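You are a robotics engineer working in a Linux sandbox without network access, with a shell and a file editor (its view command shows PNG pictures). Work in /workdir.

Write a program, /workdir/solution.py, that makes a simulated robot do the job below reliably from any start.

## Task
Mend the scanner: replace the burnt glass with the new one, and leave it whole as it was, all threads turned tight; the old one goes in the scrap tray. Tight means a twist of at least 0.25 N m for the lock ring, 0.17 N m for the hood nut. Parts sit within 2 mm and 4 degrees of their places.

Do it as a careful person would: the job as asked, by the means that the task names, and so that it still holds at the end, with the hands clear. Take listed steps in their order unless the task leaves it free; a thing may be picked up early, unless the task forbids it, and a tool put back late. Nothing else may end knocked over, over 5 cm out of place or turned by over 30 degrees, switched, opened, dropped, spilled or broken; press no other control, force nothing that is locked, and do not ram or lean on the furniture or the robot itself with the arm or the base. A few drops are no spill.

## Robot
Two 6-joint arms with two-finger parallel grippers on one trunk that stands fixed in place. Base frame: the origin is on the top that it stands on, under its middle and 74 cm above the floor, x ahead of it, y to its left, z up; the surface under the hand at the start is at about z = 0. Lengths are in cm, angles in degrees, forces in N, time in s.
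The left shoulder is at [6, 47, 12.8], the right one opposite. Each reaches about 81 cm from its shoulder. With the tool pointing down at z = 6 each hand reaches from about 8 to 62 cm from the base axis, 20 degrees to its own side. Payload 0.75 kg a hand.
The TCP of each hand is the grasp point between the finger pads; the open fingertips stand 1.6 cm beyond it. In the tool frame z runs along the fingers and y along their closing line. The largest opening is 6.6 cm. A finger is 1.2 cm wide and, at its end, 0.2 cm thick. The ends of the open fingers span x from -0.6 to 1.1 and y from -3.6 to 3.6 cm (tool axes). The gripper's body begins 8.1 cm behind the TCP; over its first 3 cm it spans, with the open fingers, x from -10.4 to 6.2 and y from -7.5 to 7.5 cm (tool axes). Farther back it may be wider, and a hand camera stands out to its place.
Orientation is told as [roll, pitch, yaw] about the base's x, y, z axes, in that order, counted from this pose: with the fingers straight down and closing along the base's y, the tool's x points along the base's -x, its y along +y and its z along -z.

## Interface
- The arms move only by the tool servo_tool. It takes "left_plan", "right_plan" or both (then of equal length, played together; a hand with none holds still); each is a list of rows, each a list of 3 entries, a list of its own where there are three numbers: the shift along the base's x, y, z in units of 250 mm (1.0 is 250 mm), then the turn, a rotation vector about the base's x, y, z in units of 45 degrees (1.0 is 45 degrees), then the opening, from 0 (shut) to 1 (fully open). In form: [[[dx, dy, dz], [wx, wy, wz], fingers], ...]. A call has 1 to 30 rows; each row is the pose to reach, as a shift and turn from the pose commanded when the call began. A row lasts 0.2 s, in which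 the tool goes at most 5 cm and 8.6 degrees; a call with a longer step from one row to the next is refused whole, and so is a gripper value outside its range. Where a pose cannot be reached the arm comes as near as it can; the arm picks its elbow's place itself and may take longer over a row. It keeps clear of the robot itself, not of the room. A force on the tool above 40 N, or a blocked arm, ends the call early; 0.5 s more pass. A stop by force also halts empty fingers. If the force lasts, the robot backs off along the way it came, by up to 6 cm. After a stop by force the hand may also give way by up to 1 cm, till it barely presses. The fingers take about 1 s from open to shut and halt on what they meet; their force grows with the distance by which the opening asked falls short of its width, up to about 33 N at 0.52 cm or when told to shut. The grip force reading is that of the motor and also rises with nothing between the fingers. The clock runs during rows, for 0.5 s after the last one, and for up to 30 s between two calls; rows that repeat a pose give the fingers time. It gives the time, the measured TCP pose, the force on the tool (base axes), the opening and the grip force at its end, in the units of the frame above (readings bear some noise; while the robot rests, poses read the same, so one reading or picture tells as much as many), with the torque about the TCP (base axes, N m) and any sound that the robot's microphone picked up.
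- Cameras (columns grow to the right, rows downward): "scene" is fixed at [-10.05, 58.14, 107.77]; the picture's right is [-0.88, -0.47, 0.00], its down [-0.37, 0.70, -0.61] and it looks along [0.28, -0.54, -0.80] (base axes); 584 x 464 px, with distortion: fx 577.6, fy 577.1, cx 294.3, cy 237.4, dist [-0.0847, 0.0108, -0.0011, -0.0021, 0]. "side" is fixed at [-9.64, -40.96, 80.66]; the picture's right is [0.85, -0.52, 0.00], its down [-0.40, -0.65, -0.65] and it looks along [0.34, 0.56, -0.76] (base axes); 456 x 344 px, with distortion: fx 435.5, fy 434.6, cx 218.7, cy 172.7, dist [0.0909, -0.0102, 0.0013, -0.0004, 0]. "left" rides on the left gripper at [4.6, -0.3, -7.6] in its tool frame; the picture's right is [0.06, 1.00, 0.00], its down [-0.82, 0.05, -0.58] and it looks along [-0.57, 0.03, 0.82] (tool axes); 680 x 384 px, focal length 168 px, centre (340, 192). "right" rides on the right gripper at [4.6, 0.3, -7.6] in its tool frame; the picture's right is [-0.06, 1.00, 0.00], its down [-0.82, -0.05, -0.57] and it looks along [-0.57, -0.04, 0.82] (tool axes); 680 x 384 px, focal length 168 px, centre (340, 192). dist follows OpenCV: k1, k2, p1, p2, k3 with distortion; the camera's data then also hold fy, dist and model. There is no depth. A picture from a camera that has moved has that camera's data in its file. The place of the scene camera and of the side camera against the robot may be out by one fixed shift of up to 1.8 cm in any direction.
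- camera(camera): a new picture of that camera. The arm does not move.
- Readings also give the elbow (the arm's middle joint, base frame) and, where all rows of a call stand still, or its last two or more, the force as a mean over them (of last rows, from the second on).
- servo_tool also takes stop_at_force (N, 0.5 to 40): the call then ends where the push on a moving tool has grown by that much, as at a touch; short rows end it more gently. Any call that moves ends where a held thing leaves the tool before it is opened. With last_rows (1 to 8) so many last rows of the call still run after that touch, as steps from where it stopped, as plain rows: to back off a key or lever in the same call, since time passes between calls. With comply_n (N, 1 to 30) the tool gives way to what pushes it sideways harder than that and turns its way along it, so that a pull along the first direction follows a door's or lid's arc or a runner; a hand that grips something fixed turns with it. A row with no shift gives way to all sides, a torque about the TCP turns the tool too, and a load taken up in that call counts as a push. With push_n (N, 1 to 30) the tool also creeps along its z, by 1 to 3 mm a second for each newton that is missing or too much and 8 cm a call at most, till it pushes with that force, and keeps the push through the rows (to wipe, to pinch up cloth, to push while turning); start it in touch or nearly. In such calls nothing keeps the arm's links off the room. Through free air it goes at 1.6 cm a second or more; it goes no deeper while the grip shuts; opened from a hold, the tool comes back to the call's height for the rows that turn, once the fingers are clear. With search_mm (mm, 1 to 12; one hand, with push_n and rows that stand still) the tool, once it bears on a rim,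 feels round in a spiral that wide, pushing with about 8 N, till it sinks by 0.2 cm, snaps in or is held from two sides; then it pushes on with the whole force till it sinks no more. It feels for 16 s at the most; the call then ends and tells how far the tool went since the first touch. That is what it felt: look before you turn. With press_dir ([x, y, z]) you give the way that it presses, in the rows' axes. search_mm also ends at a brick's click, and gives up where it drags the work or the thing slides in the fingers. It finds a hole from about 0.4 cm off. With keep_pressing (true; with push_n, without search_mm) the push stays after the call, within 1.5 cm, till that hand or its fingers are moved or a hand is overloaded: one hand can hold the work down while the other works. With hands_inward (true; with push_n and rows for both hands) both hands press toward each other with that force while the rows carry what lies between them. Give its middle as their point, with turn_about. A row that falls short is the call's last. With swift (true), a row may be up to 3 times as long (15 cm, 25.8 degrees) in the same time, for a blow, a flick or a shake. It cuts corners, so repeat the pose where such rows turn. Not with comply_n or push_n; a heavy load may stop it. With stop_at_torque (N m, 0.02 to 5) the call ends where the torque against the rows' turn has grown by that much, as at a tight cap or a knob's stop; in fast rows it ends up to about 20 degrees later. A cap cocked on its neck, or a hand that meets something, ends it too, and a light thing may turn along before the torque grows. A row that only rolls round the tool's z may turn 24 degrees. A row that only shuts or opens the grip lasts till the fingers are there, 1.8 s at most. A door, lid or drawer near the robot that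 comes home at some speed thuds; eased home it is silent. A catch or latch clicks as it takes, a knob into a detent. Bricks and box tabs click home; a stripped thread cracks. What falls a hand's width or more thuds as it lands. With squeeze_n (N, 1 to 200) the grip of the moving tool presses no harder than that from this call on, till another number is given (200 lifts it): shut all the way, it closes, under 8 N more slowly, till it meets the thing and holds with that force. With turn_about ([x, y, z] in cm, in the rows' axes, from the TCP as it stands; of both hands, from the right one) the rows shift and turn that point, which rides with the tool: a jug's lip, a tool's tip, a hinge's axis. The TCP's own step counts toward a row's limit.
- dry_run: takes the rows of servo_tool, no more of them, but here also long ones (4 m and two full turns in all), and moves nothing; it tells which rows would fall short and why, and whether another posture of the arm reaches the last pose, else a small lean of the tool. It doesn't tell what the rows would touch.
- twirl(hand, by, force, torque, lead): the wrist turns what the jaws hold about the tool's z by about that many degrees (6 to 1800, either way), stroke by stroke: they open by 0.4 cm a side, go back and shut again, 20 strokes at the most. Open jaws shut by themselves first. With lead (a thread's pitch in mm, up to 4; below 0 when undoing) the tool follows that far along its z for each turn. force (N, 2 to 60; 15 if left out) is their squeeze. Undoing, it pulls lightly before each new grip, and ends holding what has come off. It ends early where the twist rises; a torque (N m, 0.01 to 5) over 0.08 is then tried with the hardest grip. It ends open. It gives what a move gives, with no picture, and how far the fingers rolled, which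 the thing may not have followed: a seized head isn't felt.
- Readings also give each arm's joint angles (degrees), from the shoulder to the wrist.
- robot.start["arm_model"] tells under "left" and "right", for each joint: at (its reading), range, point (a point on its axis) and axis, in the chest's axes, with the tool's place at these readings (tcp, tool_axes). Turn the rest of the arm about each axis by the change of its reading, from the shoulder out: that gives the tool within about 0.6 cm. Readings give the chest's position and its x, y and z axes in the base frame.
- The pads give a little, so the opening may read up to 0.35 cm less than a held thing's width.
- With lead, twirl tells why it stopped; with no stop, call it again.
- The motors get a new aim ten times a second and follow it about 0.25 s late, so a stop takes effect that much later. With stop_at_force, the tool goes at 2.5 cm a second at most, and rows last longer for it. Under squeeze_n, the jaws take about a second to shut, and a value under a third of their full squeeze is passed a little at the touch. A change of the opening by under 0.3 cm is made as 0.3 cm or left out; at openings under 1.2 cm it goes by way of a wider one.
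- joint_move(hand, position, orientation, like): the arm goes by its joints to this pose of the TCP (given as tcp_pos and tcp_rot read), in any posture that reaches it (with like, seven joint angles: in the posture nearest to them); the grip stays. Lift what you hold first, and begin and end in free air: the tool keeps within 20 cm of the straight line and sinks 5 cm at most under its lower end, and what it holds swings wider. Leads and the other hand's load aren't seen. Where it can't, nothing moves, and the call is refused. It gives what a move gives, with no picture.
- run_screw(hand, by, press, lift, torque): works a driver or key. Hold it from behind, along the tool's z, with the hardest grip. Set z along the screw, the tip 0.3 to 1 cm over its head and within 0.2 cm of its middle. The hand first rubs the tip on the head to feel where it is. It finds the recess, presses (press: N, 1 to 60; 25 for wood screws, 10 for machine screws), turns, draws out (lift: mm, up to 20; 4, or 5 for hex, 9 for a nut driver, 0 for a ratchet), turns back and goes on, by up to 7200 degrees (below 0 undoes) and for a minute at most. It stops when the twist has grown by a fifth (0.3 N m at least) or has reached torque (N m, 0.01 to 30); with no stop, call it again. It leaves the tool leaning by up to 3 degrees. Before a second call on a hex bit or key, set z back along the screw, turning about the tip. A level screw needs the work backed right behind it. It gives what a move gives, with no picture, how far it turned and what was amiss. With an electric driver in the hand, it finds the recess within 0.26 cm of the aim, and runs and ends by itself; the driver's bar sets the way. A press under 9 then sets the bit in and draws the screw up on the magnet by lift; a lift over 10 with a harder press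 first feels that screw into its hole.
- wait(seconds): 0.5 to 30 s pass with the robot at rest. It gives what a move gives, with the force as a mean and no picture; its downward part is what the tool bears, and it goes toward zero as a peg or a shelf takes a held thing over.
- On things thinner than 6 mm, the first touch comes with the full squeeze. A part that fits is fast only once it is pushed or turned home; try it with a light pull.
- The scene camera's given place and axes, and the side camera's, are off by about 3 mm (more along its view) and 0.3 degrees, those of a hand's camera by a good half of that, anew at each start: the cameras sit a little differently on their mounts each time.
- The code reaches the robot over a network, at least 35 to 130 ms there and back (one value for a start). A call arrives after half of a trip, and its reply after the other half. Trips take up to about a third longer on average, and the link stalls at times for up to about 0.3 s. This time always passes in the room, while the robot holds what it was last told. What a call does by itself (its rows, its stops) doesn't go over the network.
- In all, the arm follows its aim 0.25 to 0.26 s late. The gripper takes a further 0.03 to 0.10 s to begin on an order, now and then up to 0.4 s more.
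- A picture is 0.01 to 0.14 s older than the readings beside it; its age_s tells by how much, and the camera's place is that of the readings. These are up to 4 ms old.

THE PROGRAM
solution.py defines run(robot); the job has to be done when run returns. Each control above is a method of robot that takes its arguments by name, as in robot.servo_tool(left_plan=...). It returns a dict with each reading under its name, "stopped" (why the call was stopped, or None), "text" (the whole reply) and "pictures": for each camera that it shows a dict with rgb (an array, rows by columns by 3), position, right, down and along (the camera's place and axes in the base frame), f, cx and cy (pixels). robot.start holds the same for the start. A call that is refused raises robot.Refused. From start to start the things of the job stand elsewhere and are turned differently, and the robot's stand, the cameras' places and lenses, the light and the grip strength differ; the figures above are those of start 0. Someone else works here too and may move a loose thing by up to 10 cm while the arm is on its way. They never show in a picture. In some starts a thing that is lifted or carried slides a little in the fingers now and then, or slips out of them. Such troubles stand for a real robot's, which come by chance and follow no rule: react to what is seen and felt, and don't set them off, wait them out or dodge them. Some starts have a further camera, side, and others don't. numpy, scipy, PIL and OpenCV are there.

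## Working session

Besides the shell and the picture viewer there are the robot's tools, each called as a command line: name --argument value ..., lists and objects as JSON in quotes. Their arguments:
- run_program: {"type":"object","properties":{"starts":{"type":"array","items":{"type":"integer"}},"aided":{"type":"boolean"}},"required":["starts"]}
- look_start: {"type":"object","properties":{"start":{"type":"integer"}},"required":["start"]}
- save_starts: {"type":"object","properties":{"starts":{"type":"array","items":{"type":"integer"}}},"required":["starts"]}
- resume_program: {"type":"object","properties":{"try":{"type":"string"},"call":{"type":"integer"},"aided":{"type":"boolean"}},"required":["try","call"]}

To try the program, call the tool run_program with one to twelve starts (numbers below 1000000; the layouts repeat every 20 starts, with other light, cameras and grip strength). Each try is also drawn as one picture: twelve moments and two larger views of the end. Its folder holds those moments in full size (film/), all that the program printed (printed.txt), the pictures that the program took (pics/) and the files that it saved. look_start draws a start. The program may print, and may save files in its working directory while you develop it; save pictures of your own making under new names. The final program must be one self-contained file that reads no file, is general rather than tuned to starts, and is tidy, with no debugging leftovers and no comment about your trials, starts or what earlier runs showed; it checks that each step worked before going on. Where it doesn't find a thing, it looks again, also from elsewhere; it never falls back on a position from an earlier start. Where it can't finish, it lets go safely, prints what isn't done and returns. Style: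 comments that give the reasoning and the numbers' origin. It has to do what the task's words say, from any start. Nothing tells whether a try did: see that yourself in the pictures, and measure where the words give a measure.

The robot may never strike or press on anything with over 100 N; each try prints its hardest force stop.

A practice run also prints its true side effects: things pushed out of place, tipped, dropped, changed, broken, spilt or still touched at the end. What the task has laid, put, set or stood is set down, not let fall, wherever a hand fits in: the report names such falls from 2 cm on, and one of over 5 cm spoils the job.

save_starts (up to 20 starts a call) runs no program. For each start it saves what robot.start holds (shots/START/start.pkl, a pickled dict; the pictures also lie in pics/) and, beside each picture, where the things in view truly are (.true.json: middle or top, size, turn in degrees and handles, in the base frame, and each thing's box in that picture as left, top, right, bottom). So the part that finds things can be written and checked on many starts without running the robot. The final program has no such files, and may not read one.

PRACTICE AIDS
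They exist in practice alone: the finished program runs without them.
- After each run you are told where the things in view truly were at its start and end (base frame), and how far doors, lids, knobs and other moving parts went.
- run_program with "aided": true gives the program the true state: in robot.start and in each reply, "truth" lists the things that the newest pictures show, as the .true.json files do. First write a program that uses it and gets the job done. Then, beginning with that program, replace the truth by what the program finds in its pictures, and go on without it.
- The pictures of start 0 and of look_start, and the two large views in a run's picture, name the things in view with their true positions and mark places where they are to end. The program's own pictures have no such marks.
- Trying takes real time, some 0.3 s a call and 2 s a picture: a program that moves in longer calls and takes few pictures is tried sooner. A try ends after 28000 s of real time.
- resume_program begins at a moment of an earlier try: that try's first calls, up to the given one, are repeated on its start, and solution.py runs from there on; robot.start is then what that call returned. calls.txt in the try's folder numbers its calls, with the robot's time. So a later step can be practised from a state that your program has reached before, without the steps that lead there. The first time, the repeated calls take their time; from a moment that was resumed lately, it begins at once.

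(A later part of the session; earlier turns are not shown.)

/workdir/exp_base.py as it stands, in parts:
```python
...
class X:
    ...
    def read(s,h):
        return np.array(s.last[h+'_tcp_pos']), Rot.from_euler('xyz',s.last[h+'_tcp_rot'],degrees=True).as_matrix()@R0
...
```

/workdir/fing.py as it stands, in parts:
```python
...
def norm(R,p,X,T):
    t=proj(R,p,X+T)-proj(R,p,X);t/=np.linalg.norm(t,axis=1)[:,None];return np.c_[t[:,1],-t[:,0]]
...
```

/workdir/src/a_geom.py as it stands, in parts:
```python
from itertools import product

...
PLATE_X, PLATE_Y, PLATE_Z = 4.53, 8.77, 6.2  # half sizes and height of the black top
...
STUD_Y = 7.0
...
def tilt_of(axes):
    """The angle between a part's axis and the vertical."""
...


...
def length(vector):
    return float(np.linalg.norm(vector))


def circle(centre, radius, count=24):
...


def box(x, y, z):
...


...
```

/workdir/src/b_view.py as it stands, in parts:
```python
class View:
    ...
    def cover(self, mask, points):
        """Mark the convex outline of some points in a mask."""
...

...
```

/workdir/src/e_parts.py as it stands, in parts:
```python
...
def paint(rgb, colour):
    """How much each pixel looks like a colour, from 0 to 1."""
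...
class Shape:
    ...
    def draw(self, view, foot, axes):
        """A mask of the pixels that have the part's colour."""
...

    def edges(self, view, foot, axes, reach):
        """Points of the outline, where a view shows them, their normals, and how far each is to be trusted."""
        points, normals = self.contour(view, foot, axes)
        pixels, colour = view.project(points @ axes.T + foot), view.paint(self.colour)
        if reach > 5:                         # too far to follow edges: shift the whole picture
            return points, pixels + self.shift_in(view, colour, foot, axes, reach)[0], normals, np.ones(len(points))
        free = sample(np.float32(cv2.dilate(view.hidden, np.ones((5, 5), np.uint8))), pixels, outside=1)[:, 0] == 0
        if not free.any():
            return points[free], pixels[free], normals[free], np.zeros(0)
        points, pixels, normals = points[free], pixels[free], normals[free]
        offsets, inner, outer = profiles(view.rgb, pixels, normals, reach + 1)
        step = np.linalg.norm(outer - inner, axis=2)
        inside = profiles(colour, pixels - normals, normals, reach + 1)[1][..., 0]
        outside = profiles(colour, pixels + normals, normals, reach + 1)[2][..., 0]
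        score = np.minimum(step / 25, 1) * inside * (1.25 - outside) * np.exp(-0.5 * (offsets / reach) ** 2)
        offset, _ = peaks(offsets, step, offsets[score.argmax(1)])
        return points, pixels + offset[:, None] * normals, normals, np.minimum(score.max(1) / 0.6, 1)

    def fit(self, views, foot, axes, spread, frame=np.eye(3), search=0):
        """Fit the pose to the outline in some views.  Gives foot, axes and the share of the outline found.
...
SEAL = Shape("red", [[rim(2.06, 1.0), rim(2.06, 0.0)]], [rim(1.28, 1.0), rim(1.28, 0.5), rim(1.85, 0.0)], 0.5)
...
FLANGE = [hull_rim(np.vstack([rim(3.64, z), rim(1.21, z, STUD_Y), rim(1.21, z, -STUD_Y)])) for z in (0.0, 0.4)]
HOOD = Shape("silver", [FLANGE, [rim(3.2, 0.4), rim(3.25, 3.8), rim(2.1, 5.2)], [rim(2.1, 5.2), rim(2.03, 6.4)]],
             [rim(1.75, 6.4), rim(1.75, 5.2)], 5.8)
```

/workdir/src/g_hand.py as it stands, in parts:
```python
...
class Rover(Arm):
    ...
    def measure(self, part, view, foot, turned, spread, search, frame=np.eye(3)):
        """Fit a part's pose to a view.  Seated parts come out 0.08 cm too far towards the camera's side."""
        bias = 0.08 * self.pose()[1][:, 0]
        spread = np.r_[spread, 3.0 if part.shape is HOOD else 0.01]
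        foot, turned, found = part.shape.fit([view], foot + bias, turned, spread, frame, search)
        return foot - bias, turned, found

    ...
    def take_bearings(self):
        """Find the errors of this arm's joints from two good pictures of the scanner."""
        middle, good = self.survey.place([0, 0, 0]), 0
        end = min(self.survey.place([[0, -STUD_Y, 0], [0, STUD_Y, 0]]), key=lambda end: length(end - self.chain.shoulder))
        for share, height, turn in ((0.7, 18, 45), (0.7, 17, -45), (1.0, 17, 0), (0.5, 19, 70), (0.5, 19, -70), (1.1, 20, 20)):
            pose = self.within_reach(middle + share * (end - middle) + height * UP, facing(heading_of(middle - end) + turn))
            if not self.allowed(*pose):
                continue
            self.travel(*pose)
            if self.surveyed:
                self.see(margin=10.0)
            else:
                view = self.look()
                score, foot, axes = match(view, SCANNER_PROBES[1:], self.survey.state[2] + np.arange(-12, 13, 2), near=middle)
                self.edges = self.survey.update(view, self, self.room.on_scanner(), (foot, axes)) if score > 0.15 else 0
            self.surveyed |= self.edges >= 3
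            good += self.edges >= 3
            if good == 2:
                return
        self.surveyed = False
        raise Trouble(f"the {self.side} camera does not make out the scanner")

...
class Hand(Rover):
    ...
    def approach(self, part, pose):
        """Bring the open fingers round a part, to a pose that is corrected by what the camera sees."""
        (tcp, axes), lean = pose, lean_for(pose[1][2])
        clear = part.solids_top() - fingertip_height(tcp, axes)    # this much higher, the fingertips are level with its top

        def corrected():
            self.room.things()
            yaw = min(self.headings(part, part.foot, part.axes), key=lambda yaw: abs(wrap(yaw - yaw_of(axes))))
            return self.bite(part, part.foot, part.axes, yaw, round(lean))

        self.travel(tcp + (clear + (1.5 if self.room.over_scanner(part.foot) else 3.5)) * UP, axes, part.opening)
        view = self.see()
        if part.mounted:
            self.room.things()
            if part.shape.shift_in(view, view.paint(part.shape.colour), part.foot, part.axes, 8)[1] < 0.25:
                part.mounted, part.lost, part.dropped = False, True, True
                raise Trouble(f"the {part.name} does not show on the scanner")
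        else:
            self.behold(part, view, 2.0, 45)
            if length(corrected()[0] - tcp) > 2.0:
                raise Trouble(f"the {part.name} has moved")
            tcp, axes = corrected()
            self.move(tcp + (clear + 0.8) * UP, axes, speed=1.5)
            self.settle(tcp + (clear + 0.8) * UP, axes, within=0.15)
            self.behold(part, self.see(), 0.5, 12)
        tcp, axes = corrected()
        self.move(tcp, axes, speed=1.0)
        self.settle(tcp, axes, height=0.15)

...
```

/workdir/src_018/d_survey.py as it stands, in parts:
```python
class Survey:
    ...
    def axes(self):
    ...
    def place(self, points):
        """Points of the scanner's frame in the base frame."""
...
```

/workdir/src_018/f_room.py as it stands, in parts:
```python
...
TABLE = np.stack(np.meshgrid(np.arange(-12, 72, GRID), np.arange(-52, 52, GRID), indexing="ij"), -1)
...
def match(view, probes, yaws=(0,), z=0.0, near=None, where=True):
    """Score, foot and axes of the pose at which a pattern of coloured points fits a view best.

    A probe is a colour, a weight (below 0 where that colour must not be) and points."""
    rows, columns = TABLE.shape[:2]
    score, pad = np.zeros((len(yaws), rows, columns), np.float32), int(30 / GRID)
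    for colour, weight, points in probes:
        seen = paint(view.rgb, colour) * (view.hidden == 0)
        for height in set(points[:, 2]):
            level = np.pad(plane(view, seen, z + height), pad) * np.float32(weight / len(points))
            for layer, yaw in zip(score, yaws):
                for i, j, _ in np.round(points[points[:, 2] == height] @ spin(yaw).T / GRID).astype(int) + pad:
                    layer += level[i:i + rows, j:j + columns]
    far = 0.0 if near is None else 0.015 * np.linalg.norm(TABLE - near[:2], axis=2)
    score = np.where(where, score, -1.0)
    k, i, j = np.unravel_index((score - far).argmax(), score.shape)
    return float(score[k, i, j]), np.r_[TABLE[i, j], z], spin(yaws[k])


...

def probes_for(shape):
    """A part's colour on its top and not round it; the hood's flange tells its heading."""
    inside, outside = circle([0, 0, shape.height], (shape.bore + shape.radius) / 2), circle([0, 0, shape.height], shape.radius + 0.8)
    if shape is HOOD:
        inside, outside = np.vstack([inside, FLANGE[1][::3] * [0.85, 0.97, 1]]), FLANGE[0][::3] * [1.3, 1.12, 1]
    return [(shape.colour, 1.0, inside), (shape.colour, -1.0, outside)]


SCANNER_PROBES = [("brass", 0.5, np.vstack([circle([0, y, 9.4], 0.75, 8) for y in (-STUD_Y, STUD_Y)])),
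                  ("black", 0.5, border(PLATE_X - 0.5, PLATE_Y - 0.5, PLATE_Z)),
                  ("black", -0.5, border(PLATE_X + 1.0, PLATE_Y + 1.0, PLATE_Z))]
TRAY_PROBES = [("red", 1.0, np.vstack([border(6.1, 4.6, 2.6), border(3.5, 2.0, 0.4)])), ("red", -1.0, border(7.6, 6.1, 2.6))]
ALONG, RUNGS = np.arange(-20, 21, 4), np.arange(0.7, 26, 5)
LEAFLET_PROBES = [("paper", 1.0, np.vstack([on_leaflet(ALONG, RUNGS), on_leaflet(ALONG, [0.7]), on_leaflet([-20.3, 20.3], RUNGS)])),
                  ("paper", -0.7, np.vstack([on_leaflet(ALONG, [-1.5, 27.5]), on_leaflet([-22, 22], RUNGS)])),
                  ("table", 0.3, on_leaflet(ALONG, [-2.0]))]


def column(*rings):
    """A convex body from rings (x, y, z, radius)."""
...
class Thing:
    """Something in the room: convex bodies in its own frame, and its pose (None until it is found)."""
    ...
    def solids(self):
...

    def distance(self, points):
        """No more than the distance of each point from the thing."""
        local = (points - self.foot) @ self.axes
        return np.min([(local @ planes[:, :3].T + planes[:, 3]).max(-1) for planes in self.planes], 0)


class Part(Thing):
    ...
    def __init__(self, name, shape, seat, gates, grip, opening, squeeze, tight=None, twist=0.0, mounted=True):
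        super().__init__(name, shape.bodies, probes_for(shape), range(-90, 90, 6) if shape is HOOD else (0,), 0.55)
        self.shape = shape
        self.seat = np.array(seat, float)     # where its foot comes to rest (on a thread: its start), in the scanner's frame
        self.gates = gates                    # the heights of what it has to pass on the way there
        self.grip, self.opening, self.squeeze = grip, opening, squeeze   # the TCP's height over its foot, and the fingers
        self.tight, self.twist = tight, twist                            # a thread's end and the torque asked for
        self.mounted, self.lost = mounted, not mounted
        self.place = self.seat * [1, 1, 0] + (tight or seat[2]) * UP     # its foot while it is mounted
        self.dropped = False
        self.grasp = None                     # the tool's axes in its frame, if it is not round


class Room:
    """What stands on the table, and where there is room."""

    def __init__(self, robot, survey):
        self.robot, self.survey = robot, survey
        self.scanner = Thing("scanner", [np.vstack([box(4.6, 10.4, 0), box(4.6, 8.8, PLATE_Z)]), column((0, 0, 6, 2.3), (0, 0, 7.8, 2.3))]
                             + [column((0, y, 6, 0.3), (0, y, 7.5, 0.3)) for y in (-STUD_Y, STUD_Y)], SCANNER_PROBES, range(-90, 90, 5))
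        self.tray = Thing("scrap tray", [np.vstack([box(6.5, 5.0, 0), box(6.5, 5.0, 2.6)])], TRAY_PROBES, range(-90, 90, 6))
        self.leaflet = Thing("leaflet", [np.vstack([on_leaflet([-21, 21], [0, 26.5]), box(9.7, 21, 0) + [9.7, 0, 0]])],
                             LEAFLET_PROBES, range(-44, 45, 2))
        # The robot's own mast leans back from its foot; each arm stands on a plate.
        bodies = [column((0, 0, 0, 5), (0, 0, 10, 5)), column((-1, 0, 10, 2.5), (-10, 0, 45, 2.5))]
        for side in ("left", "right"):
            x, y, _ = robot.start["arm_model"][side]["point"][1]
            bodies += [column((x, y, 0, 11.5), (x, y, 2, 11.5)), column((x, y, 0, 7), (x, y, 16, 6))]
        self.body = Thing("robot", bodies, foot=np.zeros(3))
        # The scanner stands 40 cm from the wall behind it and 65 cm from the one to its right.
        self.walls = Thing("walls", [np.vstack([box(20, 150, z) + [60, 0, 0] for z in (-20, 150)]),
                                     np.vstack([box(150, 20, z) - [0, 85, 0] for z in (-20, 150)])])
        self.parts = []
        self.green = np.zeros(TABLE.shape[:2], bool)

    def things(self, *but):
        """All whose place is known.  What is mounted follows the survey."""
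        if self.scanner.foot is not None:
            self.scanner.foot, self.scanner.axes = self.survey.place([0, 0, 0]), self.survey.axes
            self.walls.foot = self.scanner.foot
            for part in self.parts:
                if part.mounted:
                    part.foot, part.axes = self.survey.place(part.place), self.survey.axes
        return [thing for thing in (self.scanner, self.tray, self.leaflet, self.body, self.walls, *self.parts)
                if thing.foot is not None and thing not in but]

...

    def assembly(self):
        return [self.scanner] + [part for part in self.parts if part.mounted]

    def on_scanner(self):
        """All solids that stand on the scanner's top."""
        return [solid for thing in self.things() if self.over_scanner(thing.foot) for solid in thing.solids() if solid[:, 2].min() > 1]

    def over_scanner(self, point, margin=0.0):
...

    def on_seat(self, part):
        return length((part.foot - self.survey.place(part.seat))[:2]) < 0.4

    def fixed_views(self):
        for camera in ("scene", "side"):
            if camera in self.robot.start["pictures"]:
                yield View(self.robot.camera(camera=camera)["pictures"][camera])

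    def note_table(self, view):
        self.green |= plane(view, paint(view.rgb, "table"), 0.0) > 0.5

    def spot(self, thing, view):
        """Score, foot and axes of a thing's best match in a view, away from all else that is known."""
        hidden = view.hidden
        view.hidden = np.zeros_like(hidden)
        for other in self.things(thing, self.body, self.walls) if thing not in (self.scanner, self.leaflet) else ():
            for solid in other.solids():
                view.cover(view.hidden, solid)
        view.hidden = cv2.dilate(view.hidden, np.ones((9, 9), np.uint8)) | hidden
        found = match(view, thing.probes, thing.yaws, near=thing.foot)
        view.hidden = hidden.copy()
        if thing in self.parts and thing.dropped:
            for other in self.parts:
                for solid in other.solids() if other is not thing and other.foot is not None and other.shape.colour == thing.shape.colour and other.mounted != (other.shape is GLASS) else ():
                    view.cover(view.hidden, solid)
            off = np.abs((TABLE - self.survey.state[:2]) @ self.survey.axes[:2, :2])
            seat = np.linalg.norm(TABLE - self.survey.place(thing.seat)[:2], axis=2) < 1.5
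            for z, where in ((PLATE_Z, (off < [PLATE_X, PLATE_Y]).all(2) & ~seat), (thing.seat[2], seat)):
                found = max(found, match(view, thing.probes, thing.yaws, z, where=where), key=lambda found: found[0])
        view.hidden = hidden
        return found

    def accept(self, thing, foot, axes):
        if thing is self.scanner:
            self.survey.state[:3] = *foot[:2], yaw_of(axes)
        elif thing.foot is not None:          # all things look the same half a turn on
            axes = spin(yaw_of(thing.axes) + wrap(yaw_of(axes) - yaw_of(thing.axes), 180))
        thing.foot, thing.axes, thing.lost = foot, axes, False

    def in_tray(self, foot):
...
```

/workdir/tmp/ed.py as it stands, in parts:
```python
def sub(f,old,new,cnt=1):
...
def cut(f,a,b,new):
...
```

View /workdir/start0/pics/000_scene.png

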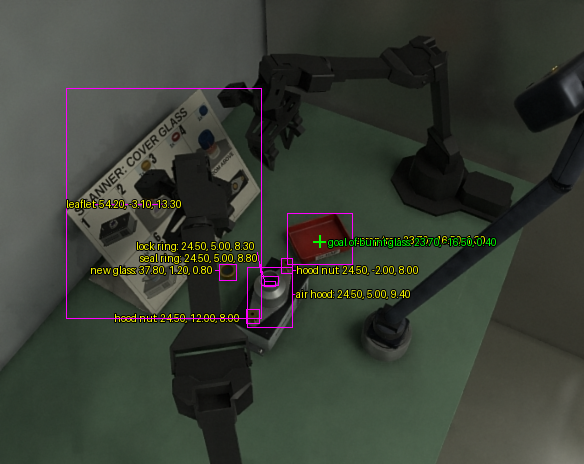

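```bash
cd /workdir; cat tmp/mock.py; cat src/e7.py src/e1.py; cat tmp/lib.py; cat tmp/ed.py; cat ctx.sh; ls runs | tail -30; nproc
```

```text
from lib import *
import solution as S,time,traceback
T=pickle.load(open('T.pkl','rb'))
class Rob:
    class Refused(Exception): pass
    def __init__(s,k): s.start=pickle.load(open(f'../shots/{k}/start.pkl','rb'));s.rows=0;s.calls=0;s.trace=[];s.notes=[]
    def camera(s,camera): return s.start
    def dry_run(s,**k): return {"text":""}
def send(a,commands,openings=None,**o):
    R=a.robot;R.calls+=1+len(commands)//31;R.rows+=len(commands);p0,A0,_=a.chain.forward(a.command)
    for c in commands:
        p,A,_=a.chain.forward(c);w=rotvec(A@A0.T)
        if length(p-p0)>4.9 or (length(w)>8.5 and length(np.cross(w,A[:,2]))>.2) or length(w)>23.9: R.notes.append(f'step {length(p-p0):.1f} {length(w):.1f}')
        if (c<a.chain.limits[:,0]).any() or (c>a.chain.limits[:,1]).any(): R.notes.append(f'limit {c}')
        p0,A0=p,A;R.trace.append((a.side,p))
        a.load=np.clip(a.load+c-a.command,-a.FRICTION,a.FRICTION);a.command=np.array(c)
    a.q=a.command-a.sag-a.load
    if openings: a.opening=openings[-1]
    a.width=a.opening
S.Arm.send=send
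H=S.Hand
H.see=lambda a,**k:setattr(a,'edges',4) or View(a.robot.start['pictures']['scene'])
H.behold=H.check_width=lambda *a:None
S.Shape.shift_in=lambda *a:(0,1)
def lower(a,foot,axes):
    z=max(foot[2],a.held.seat[2] if a.room.over_scanner(foot) else .4*a.room.in_tray(foot*[1,1,0]));a.move(np.r_[foot[:2],z]-axes@a.tip,axes);return z>foot[2]
H.lower=lower
def uns(a,p): p.place[2]=p.seat[2];a.regrip(p,-160);a.turn(p,320);p.foot=a.pose()[0]-p.grip*UP
H.unscrew=uns
def tig(a,p): p.place[2]=p.tight;a.regrip(p,160);a.turn(p,-200);a.withdraw(p)
H.tighten=tig;H.comes_off=lambda a:False
tb=H.take_bearings
def tb2(a): a.surveyed=True;tb(a)
H.take_bearings=tb2
S.Arm.look=lambda a:None
lg=H.let_go
def lg2(a):
    p=a.held;lg(a);a.robot.notes.append(f'{a.side[0]}:{p.name.split()[0]}({p.foot[0]:.0f},{p.foot[1]:.0f})' if p.foot[2]<2 else f'{a.side[0]}:{p.name.split()[0]}');a.robot.put.append([s for s in p.solids()])
H.let_go=lg2
ims=[]
for k in map(int,sys.argv[1:]) if sys.argv[1:] else range(20):
    R=Rob(k);R.put=[];t=T[k];t0=time.time();J=S.Job(R);room=J.room
    if 'scrap tray' not in t: t['scrap tray']={13:dict(centre=[42,-13.5,0],yaw=0),16:dict(centre=[16.7,-12,0],yaw=-90)}[k]
    def spot(th,v):
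        n={'scanner':'air hood'}.get(th.name,th.name);c=np.array([*t[n]['centre'][:2],0.]);A=spin(t[n]['yaw']+(0 if 'tray' in n else 90))
        return 1,c+A@[-9.65*(n=='leaflet'),0,0],A if n!='new glass' else np.eye(3)
    room.spot=spot
    try:
        for s in J.steps(): s[1](*s[2:])
        for h in J.hands: h.rest()
    except Exception as e: R.notes.append('FAIL '+s[0]+' '+repr(e));traceback.print_exc(limit=-3)
    print(k,R.calls,R.rows,round(time.time()-t0),*R.notes)
    im=np.full((440,360,3),255,np.uint8);px=lambda p:np.round((np.array(p)[...,:2]*[1,-1]+[15,55])*4).astype(np.int32)
    for th in (room.leaflet,room.tray,room.scanner,room.body):
        for s in th.solids(): cv2.polylines(im,[cv2.convexHull(px(s))],True,(0,0,0))
    for so in R.put:
        for s in so: cv2.polylines(im,[cv2.convexHull(px(s))],True,(0,0,255))
    cv2.circle(im,tuple(px(t['new glass']['centre']).tolist()),7,(0,180,200),2)
    for side,c in(('left',(255,150,0)),('right',(0,200,0))): cv2.polylines(im,[px([p for s,p in R.trace if s==side])],False,c)
    cv2.putText(im,str(k),(5,20),0,.7,(0,0,0));ims.append(im)
sheet(ims,5)
def insert2(self):
    R=self.robot;part=self.held
    def axes_at(yaw):
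        if part.shape is HOOD: return self.survey.axes @ self.hold.T
        return facing(yaw) if part.tight else self.upright(yaw)
    def over(height): return self.survey.place([*part.seat[:2], height])
    lift = part.gates[0] + 1.2 - part.seat[2]
    pose = self.carry(over(part.seat[2]), [axes_at(yaw) for yaw in self.headings(part)], lift, *self.room.assembly())
    yaw = yaw_of(pose[1]);self.travel(pose[0] + lift * UP, pose[1]);self.see()
    gate=part.gates[-1]
    for k,ang in enumerate((0,) if part.shape in(SEAL,GLASS) else (0,90,200,300)):
        off=spin(ang)@[.28,0,0]
        for g in part.gates[:-1] if k==0 else ():
            self.move(over(g+.45)-axes_at(yaw)@self.tip,axes_at(yaw),speed=.8);self.see();self.settle(over(g+.45),axes_at(yaw),self.tip)
        self.move(over(gate+.45)-axes_at(yaw)@self.tip,axes_at(yaw),speed=.8,free=k==0);self.see()
        self.settle(over(gate+.3)+off,axes_at(yaw),self.tip);self.see()
        R.say('before',rel(self,self.foot()),self.force)
        t=R.t
        r=R.servo_tool(**self.rows([self.command]*3,[self.opening]*3),push_n=6 if part.shape in(SEAL,GLASS) else 10,search_mm=4);self.note(r)
        R.say('after',R.t-t,rel(self,self.foot()),self.force,r['stopped'],{a:b for a,b in r.items() if not a.startswith(('left','right','chest','text','pic','truth'))})
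        self.command,self.load=self.q+self.sag,np.zeros(6)
        if not r['stopped']:
            r=R.servo_tool(**self.rows([self.command+self.rise(-.2*k) for k in (1,2,3)],[self.opening]*3),stop_at_force=0.5);self.note(r)
            R.say('sync',rel(self,self.foot()),self.force,r['stopped']);self.command=self.q+self.sag
        self.see()
        self.send([self.command]*2);R.say('still',rel(self,self.foot()),self.force)
old=Hand.insert
Hand.insert=lambda s:old(s) if s.held.shape in(SEAL,GLASS) else insert2(s)
def tig(self,part):
    part.place[2]=part.seat[2];self.withdraw(part)
Hand.tighten=tig
Job.TRIES=1
def exp(R):
    job=restore(R,'/workdir/runs/018_start9/ck0261_7.pkl');R.base=260
    play(R,job,7,13)
def exp(R): play(R,Job(R))
import sys;sys.path.insert(0,'/workdir')
import pickle,numpy as np,cv2,glob
from solution import *
np.set_printoptions(suppress=True,linewidth=200,precision=2)
def load(f):
    f=f if f.startswith('/') else '/workdir/runs/'+f
    f=f[:-4] if f.endswith(('.png','.pkl')) else f
    d=pickle.load(open(f+'.pkl','rb'));rgb=cv2.imread(f+'.png')[...,::-1]
    pic=dict(rgb=rgb,f=168.4,cx=340.,cy=192.)
    v=View(pic,d['position'],d['axes']);v.hidden=finger_mask(pic,d['mount'],d['width']);d['pic']=pic
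    return v,d
def ortho(v,c,z,half,res):
    g=np.arange(-half,half,res);X,Y=np.meshgrid(g,-g)
    P=np.stack([X+c[0],Y+c[1],0*X+z],-1)
    return cv2.remap(v.rgb,v.project(P).astype(np.float32),None,cv2.INTER_CUBIC)
def show(im,gain=1.6): return (255*np.clip(im[...,::-1]/255.*gain,0,1)**.8).astype(np.uint8).copy()
def sheet(ims,cols,out='/workdir/tmp/m.png'):
    h=max(i.shape[0] for i in ims); w=max(i.shape[1] for i in ims);rows=-(-len(ims)//cols)
    W=np.zeros((h*rows,w*cols,3),np.uint8)
    for k,i in enumerate(ims): W[(k//cols)*h:(k//cols)*h+i.shape[0],(k%cols)*w:(k%cols)*w+i.shape[1]]=i
    cv2.imwrite(out,W)
def cyl(c,*rs): return np.vstack([circle([c[0],c[1],z],r) for r,z in rs])
def overlay(v,c,crop=(190,20,490,300),sc=2,solids=()):
    x0,y0,x1,y1=crop;im=cv2.resize(show(v.rgb[y0:y1,x0:x1]),None,fx=sc,fy=sc,interpolation=cv2.INTER_CUBIC)
    C=np.array([[-1,-1,1],[1,-1,1],[1,1,1],[-1,1,1]])*[PLATE_X,PLATE_Y,PLATE_Z]+[c[0],c[1],0]
    P=np.vstack([a+np.linspace(0,1,40)[:,None]*(b-a) for a,b in zip(C,np.roll(C,-1,0))]+[[[c[0],c[1]+y,z] for y in(-7,7) for z in(6.6,7.6)]])
    for p in v.project(P): cv2.circle(im,tuple(np.round(((p-[x0,y0]+.5)*sc-.5)*16).clip(-1e5,1e5).astype(int).tolist()),12,(255,0,255),-1,cv2.LINE_AA,4)
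    return im
def sub(f,old,new,cnt=1):
    f='/workdir/src/'+f;s=open(f).read();assert s.count(old)>=1,(f,old);open(f,'w').write(s.replace(old,new,cnt))
def cut(f,a,b,new):
    f='/workdir/src/'+f;s=open(f).read();i=s.index(a);j=s.index(b,i) if b else len(s);open(f,'w').write(s[:i]+new+s[j:])
# ctx.sh run pattern before after
grep -v "^ \[" runs/$1/log.txt | grep -v "^[0-9]* *!! [a-z_]* \['hardest" | grep -B${3:-4} -A${4:-8} -- "$2" | sed -E 's/ \[[-0-9. ]+\] \[ ?-?[0-9.]+ +-?[0-9.]+ +-?[0-9.]+ +-?[0-9.]+ +-?[0-9.]+ +-?[0-9.]+ *\]$//; s/  +/ /g; s/; the commanded pose is now the measured one//' | cut -c1-${5:-330}
007_start4
007_start8
008_start0
009_start0
010_start0
011_start0
012_start0
013_start0
014_start2
015_start2
016_start0
017_start1
017_start2
017_start3
017_start4
018_start10
018_start11
018_start12
018_start13
018_start14
018_start2
018_start3
018_start5
018_start6
018_start7
018_start8
018_start9
019_start9
020_start9
021_start9
2
```

```bash
cd /workdir/tmp; cat > ed1.py <<'EOF'
from ed import *
import re
s=open('/workdir/src/g_hand.py').read().replace('part.solids_top()','part.top()');open('/workdir/src/g_hand.py','w').write(s)
sub('g_hand.py','''        spread = np.r_[spread, 3.0 if part.shape is HOOD else 0.01]
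        foot, turned, found = part.shape.fit([view], foot + bias, turned, spread, frame, search)''','''        foot, turned, found = part.shape.fit([view], foot + bias, turned, [*spread, 3.0], frame, search)''')
sub('e_parts.py','''    def edges(self''','''    def overlap(self, view, foot, axes):
        """How well the part's picture and its colour agree in a view: their common area over their joint area."""
        mask, free = self.draw(view, foot, axes), view.hidden == 0
        colour = view.paint(self.colour) * cv2.dilate(mask, np.ones((21, 21), np.uint8)) * free
        return float((colour * mask).sum() / (np.maximum(colour, mask * free).sum() + 10))

    def edges(self''')
sub('f_room.py','paint(view.rgb, colour) * (view.hidden == 0)','view.paint(colour) * (view.hidden == 0)')
cut('f_room.py','def probes_for(shape):','SCANNER_PROBES','''def probes_for(shape):
    """An upright part's colour on its top and not round it; the hood's flange tells its heading."""
    inside = circle([0, 0, shape.height], (shape.bore[0][0, 0] + shape.radius) / 2)
    outside = circle([0, 0, shape.height], shape.radius + 0.8)
    if shape is HOOD:
        inside, outside = np.vstack([inside, FLANGE[1][::3] * [0.85, 0.97, 1]]), FLANGE[0][::3] * [1.3, 1.12, 1]
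    return [(shape.colour, 1.0, inside), (shape.colour, -1.0, outside)]


def blob_for(shape):
    """A part's colour however it lies.  It fills half of its disc then, which is weighted up."""
    middle = [0, 0, shape.height / 2]
    disc = np.vstack([circle(middle, share * shape.radius, count) for share, count in ((0.3, 6), (0.6, 12), (0.9, 18))])
    return [(shape.colour, 1.8, disc), (shape.colour, -1.8, circle(middle, shape.reach + 1.3))]


''')
sub('f_room.py','''    def distance(self''','''    def top(self):
        return np.vstack(self.solids())[:, 2].max()

    def distance(self''')
cut('f_room.py','        self.dropped = False','class Room:','''        self.dropped = False                  # whether it may lie anyhow
        self.decoys = []                      # places where something else had its colour
        self.grasp = None                     # the tool's heading against it and its lean, if it is not round

    def middle(self):
        return self.foot + self.shape.height / 2 * self.axes[:, 2]


''')
cut('f_room.py','        self.scanner = Thing(','        self.tray =','''        self.scanner = Thing("scanner", [np.vstack([box(4.6, 10.4, 0), box(4.6, 8.8, PLATE_Z)])], SCANNER_PROBES, range(-90, 90, 5))
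        self.posts = Thing("barrel and studs", [column((0, 0, 6, 2.3), (0, 0, 7.8, 2.3))]
                           + [column((0, y, 6, 0.3), (0, y, 7.5, 0.3)) for y in (-STUD_Y, STUD_Y)])
''')
cut('f_room.py','            self.scanner.foot, self.scanner.axes =','            for part in self.parts:','''            self.scanner.foot = self.posts.foot = self.walls.foot = self.survey.place([0, 0, 0])
            self.scanner.axes = self.posts.axes = self.survey.axes
''')
sub('f_room.py','(self.scanner, self.tray, self.leaflet, self.body','(self.scanner, self.posts, self.tray, self.leaflet, self.body')
cut('f_room.py','    def assembly(self):','    def on_scanner','''    def bed(self, part, foot):
        """What a part lies on or in.  The fingers have to come close to that."""
        if self.on_seat(part, foot):
            return [self.scanner, self.posts] + [other for other in self.parts if other.mounted]
        return [self.scanner] if self.over_scanner(foot) else [self.tray] if self.in_tray(foot) else []

''')
cut('f_room.py','    def on_seat(self','    def fixed_views','''    def on_seat(self, part, foot):
        return length((foot - self.survey.place(part.seat))[:2]) < 0.8 and foot[2] > PLATE_Z - 0.5

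    def on_thread(self, part):
        return part.mounted or self.on_seat(part, part.foot) and part.foot[2] < part.seat[2] + 0.3 and tilt_of(part.axes) < 6

''')
sub('f_room.py','paint(view.rgb, "table")','view.paint("table")')
cut('f_room.py','    def spot(self','    def accept(','''    def without(self, view, others):
        """A copy of a view in which some things count as hidden, with a margin for their doubtful places."""
        masked, mask = copy(view), np.zeros_like(view.hidden)
        for solid in [solid for other in others for solid in other.solids()]:
            view.cover(mask, solid)
        masked.hidden = cv2.dilate(mask, np.ones((9, 9), np.uint8)) | view.hidden
        return masked

    def doubles(self, part):
        """The things that have a part's colour.  The leaflet shows them all."""
        return [other for other in self.things(part) if other is self.leaflet or other is self.tray and part.shape is SEAL
                or other in self.parts and other.shape.colour == part.shape.colour]

    def spot(self, thing, view):
        """Score, foot and axes of a thing's best match in a view, away from all else that is known."""
        if thing in self.parts and thing.dropped:
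            return self.spot_fallen(thing, view)
        others = () if thing in (self.scanner, self.leaflet) else self.things(thing, self.body, self.walls)
        return match(self.without(view, others), thing.probes, thing.yaws, near=thing.foot)

    def spot_fallen(self, part, view):
        """The same for a part that may lie anyhow, on the table or on the scanner."""
        fresh = np.all([np.linalg.norm(TABLE - decoy[:2], axis=2) > 3 for decoy in part.decoys], 0)
        off = np.abs((TABLE - self.survey.state[:2]) @ self.survey.axes[:2, :2])
        aloft = (off < [PLATE_X + 0.5, PLATE_Y + 0.5]).all(2)
        view = self.without(view, self.doubles(part))
        found = [match(view, blob_for(part.shape), z=PLATE_Z + 0.5, near=part.foot, where=fresh & aloft)]
        # What shows against the scanner's top lies on it, not behind it.
        view.cover(view.hidden, self.survey.place(box(PLATE_X, PLATE_Y, PLATE_Z)))
        found.append(match(view, blob_for(part.shape), near=part.foot, where=fresh & ~aloft))
        return max(found, key=lambda found: found[0])

''')
sub('a_geom.py','from itertools import product','from copy import copy\nfrom itertools import product')
EOF
python3 ed1.py; grep -n "in_tray\|paint(view" ../src/*_*.py; sed -n 1,40p ../runs/018_start8/printed.txt; ls ../runs/018_start8 | head -20; cat held.py; cat bias.py
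```

```text
../src/f_room.py:154:        return [self.scanner] if self.over_scanner(foot) else [self.tray] if self.in_tray(foot) else []
../src/f_room.py:216:    def in_tray(self, foot):
../src/h_job.py:119:        if not self.room.in_tray(part.foot):
../src/h_job.py:121:        if not self.room.in_tray(part.foot):
the seal ring does not go onto its seat; trying again
stopped in row 6 (right hand): the held thing left the tool; the commanded pose is now the measured one; trying again
the hood nut is not where it was; trying again
the hood nut is not where it was; trying again
the hood nut is not where it was; trying again
the hood nut is not where it was
STOPPED gave up
calls.txt
ck0000_0.pkl
ck0009_1.pkl
ck0090_2.pkl
ck0161_3.pkl
ck0184_4.pkl
ck0269_5.pkl
ck0290_6.pkl
ck0311_7.pkl
ck0338_8.pkl
ck0411_9.pkl
ck0466_10.pkl
ck0509_11.pkl
film
film.png
log.pkl
log.txt
p0013_see.pkl
p0013_see.png
p0015_see.pkl
# in-hand and seated fits near the scanner against the truth
from lib import *
import solution as S,re
SH={'hoodnut':NUT,'hood':HOOD,'lockring':RING,'sealring':SEAL,'newglass':GLASS,'burntglass':GLASS}
NM={'hoodnut':'hood nut','hood':'air hood','lockring':'lock ring','sealring':'seal ring','newglass':'new glass','burntglass':'burnt glass'}
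def samples(pat='018'):
    out=[]
    for f in sorted(glob.glob(f'/workdir/runs/{pat}_*/p*.pkl')):
        tag=f[:-4].split('_')[-1]
        if tag not in SH: continue
        d=pickle.load(open(f,'rb'));st=d['state']
        k=int(re.search(r'start(\d+)',f).group(1))%20
        T=pickle.load(open(f'/workdir/tmp/T.pkl','rb'))[k]['air hood']['centre']
        ch=Chain.__new__(Chain);ch.__dict__=d['chain'];tcp,A,_=ch.forward(d['q']+st[Survey.span(d['hand'])][:6])
        foot=tcp+A@d['held'][1]
        if length((foot-[*st[:2],0])[:2])>8 or foot[2]<6: continue
        c=[t for t in d['truth'] if t['name']==NM[tag]]
        if not c: continue
        t=min(c,key=lambda t:length(np.array(t['centre'])-foot))
        if t['tilt']>3: continue
        true=(np.array(t['centre'])-[*T[:2],0])@spin(st[2]).T+[*st[:2],0]
        out.append((f,tag,d,tcp,A,true))
    return out
if __name__=='__main__':
  X=samples();V={f:load(f)[0] for f,*_ in X}
  def test(name,tags,spread):
    for tag in tags:
        sh=SH[tag];E=[];O=[]
        for f,t,d,tcp,A,true in X:
            if t!=tag: continue
            ax=spin(yaw_of(A@d['held'][2]));foot=true-sh.height/2*UP
            F,T,found=sh.fit([V[f]],foot,ax,spread(sh),A,15)
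            E.append([*(A.T@(F+T[:,2]*sh.height/2-true)),*(A.T@T[:,2])[:2]*57.3-(A.T@UP)[:2]*57.3,found]);O.append(A.T@(tcp+A@(d['held'][1]+d['held'][2][:,2]*sh.height/2)-true))
        E=np.array(E);print(name,tag,len(E),'mean',E.mean(0),'sd',E.std(0),' old',np.mean(O,0),np.std(O,0))
  wide=lambda sh:[.5,.1,.5,1,4,3 if sh is HOOD else .01]
  test('all',SH,wide)
  def near(s,edge,view,foot,axes):
      z=[e[0,2] for e in s.bore];eye=((view.position-foot)@axes)[2];return edge[0,2]==(max(z) if eye>0 else min(z))
  Shape.trusted=near;test('near',SH,wide)
  Shape.trusted=lambda *a:False;test('none',SH,wide)
from held import *
def near(s,edge,view,foot,axes):
    z=[e[0,2] for e in s.bore];eye=((view.position-foot)@axes)[2];return edge[0,2]==(max(z) if eye>0 else min(z))
Shape.trusted=near
X=samples();rows={}
for f,t,d,tcp,A,true in X:
    sh=SH[t];v=load(f)[0];ax=spin(yaw_of(A@d['held'][2]));foot=true-sh.height/2*UP
    F,T,found=sh.fit([v],foot,ax,[.5,.5,.5,.1,.1,3 if sh is HOOD else .01],A,15)
    e=A.T@(F-foot);ray=A.T@(true-v.position);ray/=length(ray);perp=np.cross([0,1,0],ray)
    rows.setdefault((d['hand'],int(round(yaw_of(A)/45)*45),t.replace('new','').replace('burnt','')),[]).append([*e,e@ray,e@perp])
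for k in sorted(rows): E=np.array(rows[k]);print(k,len(E),E.mean(0),E.std(0))
```

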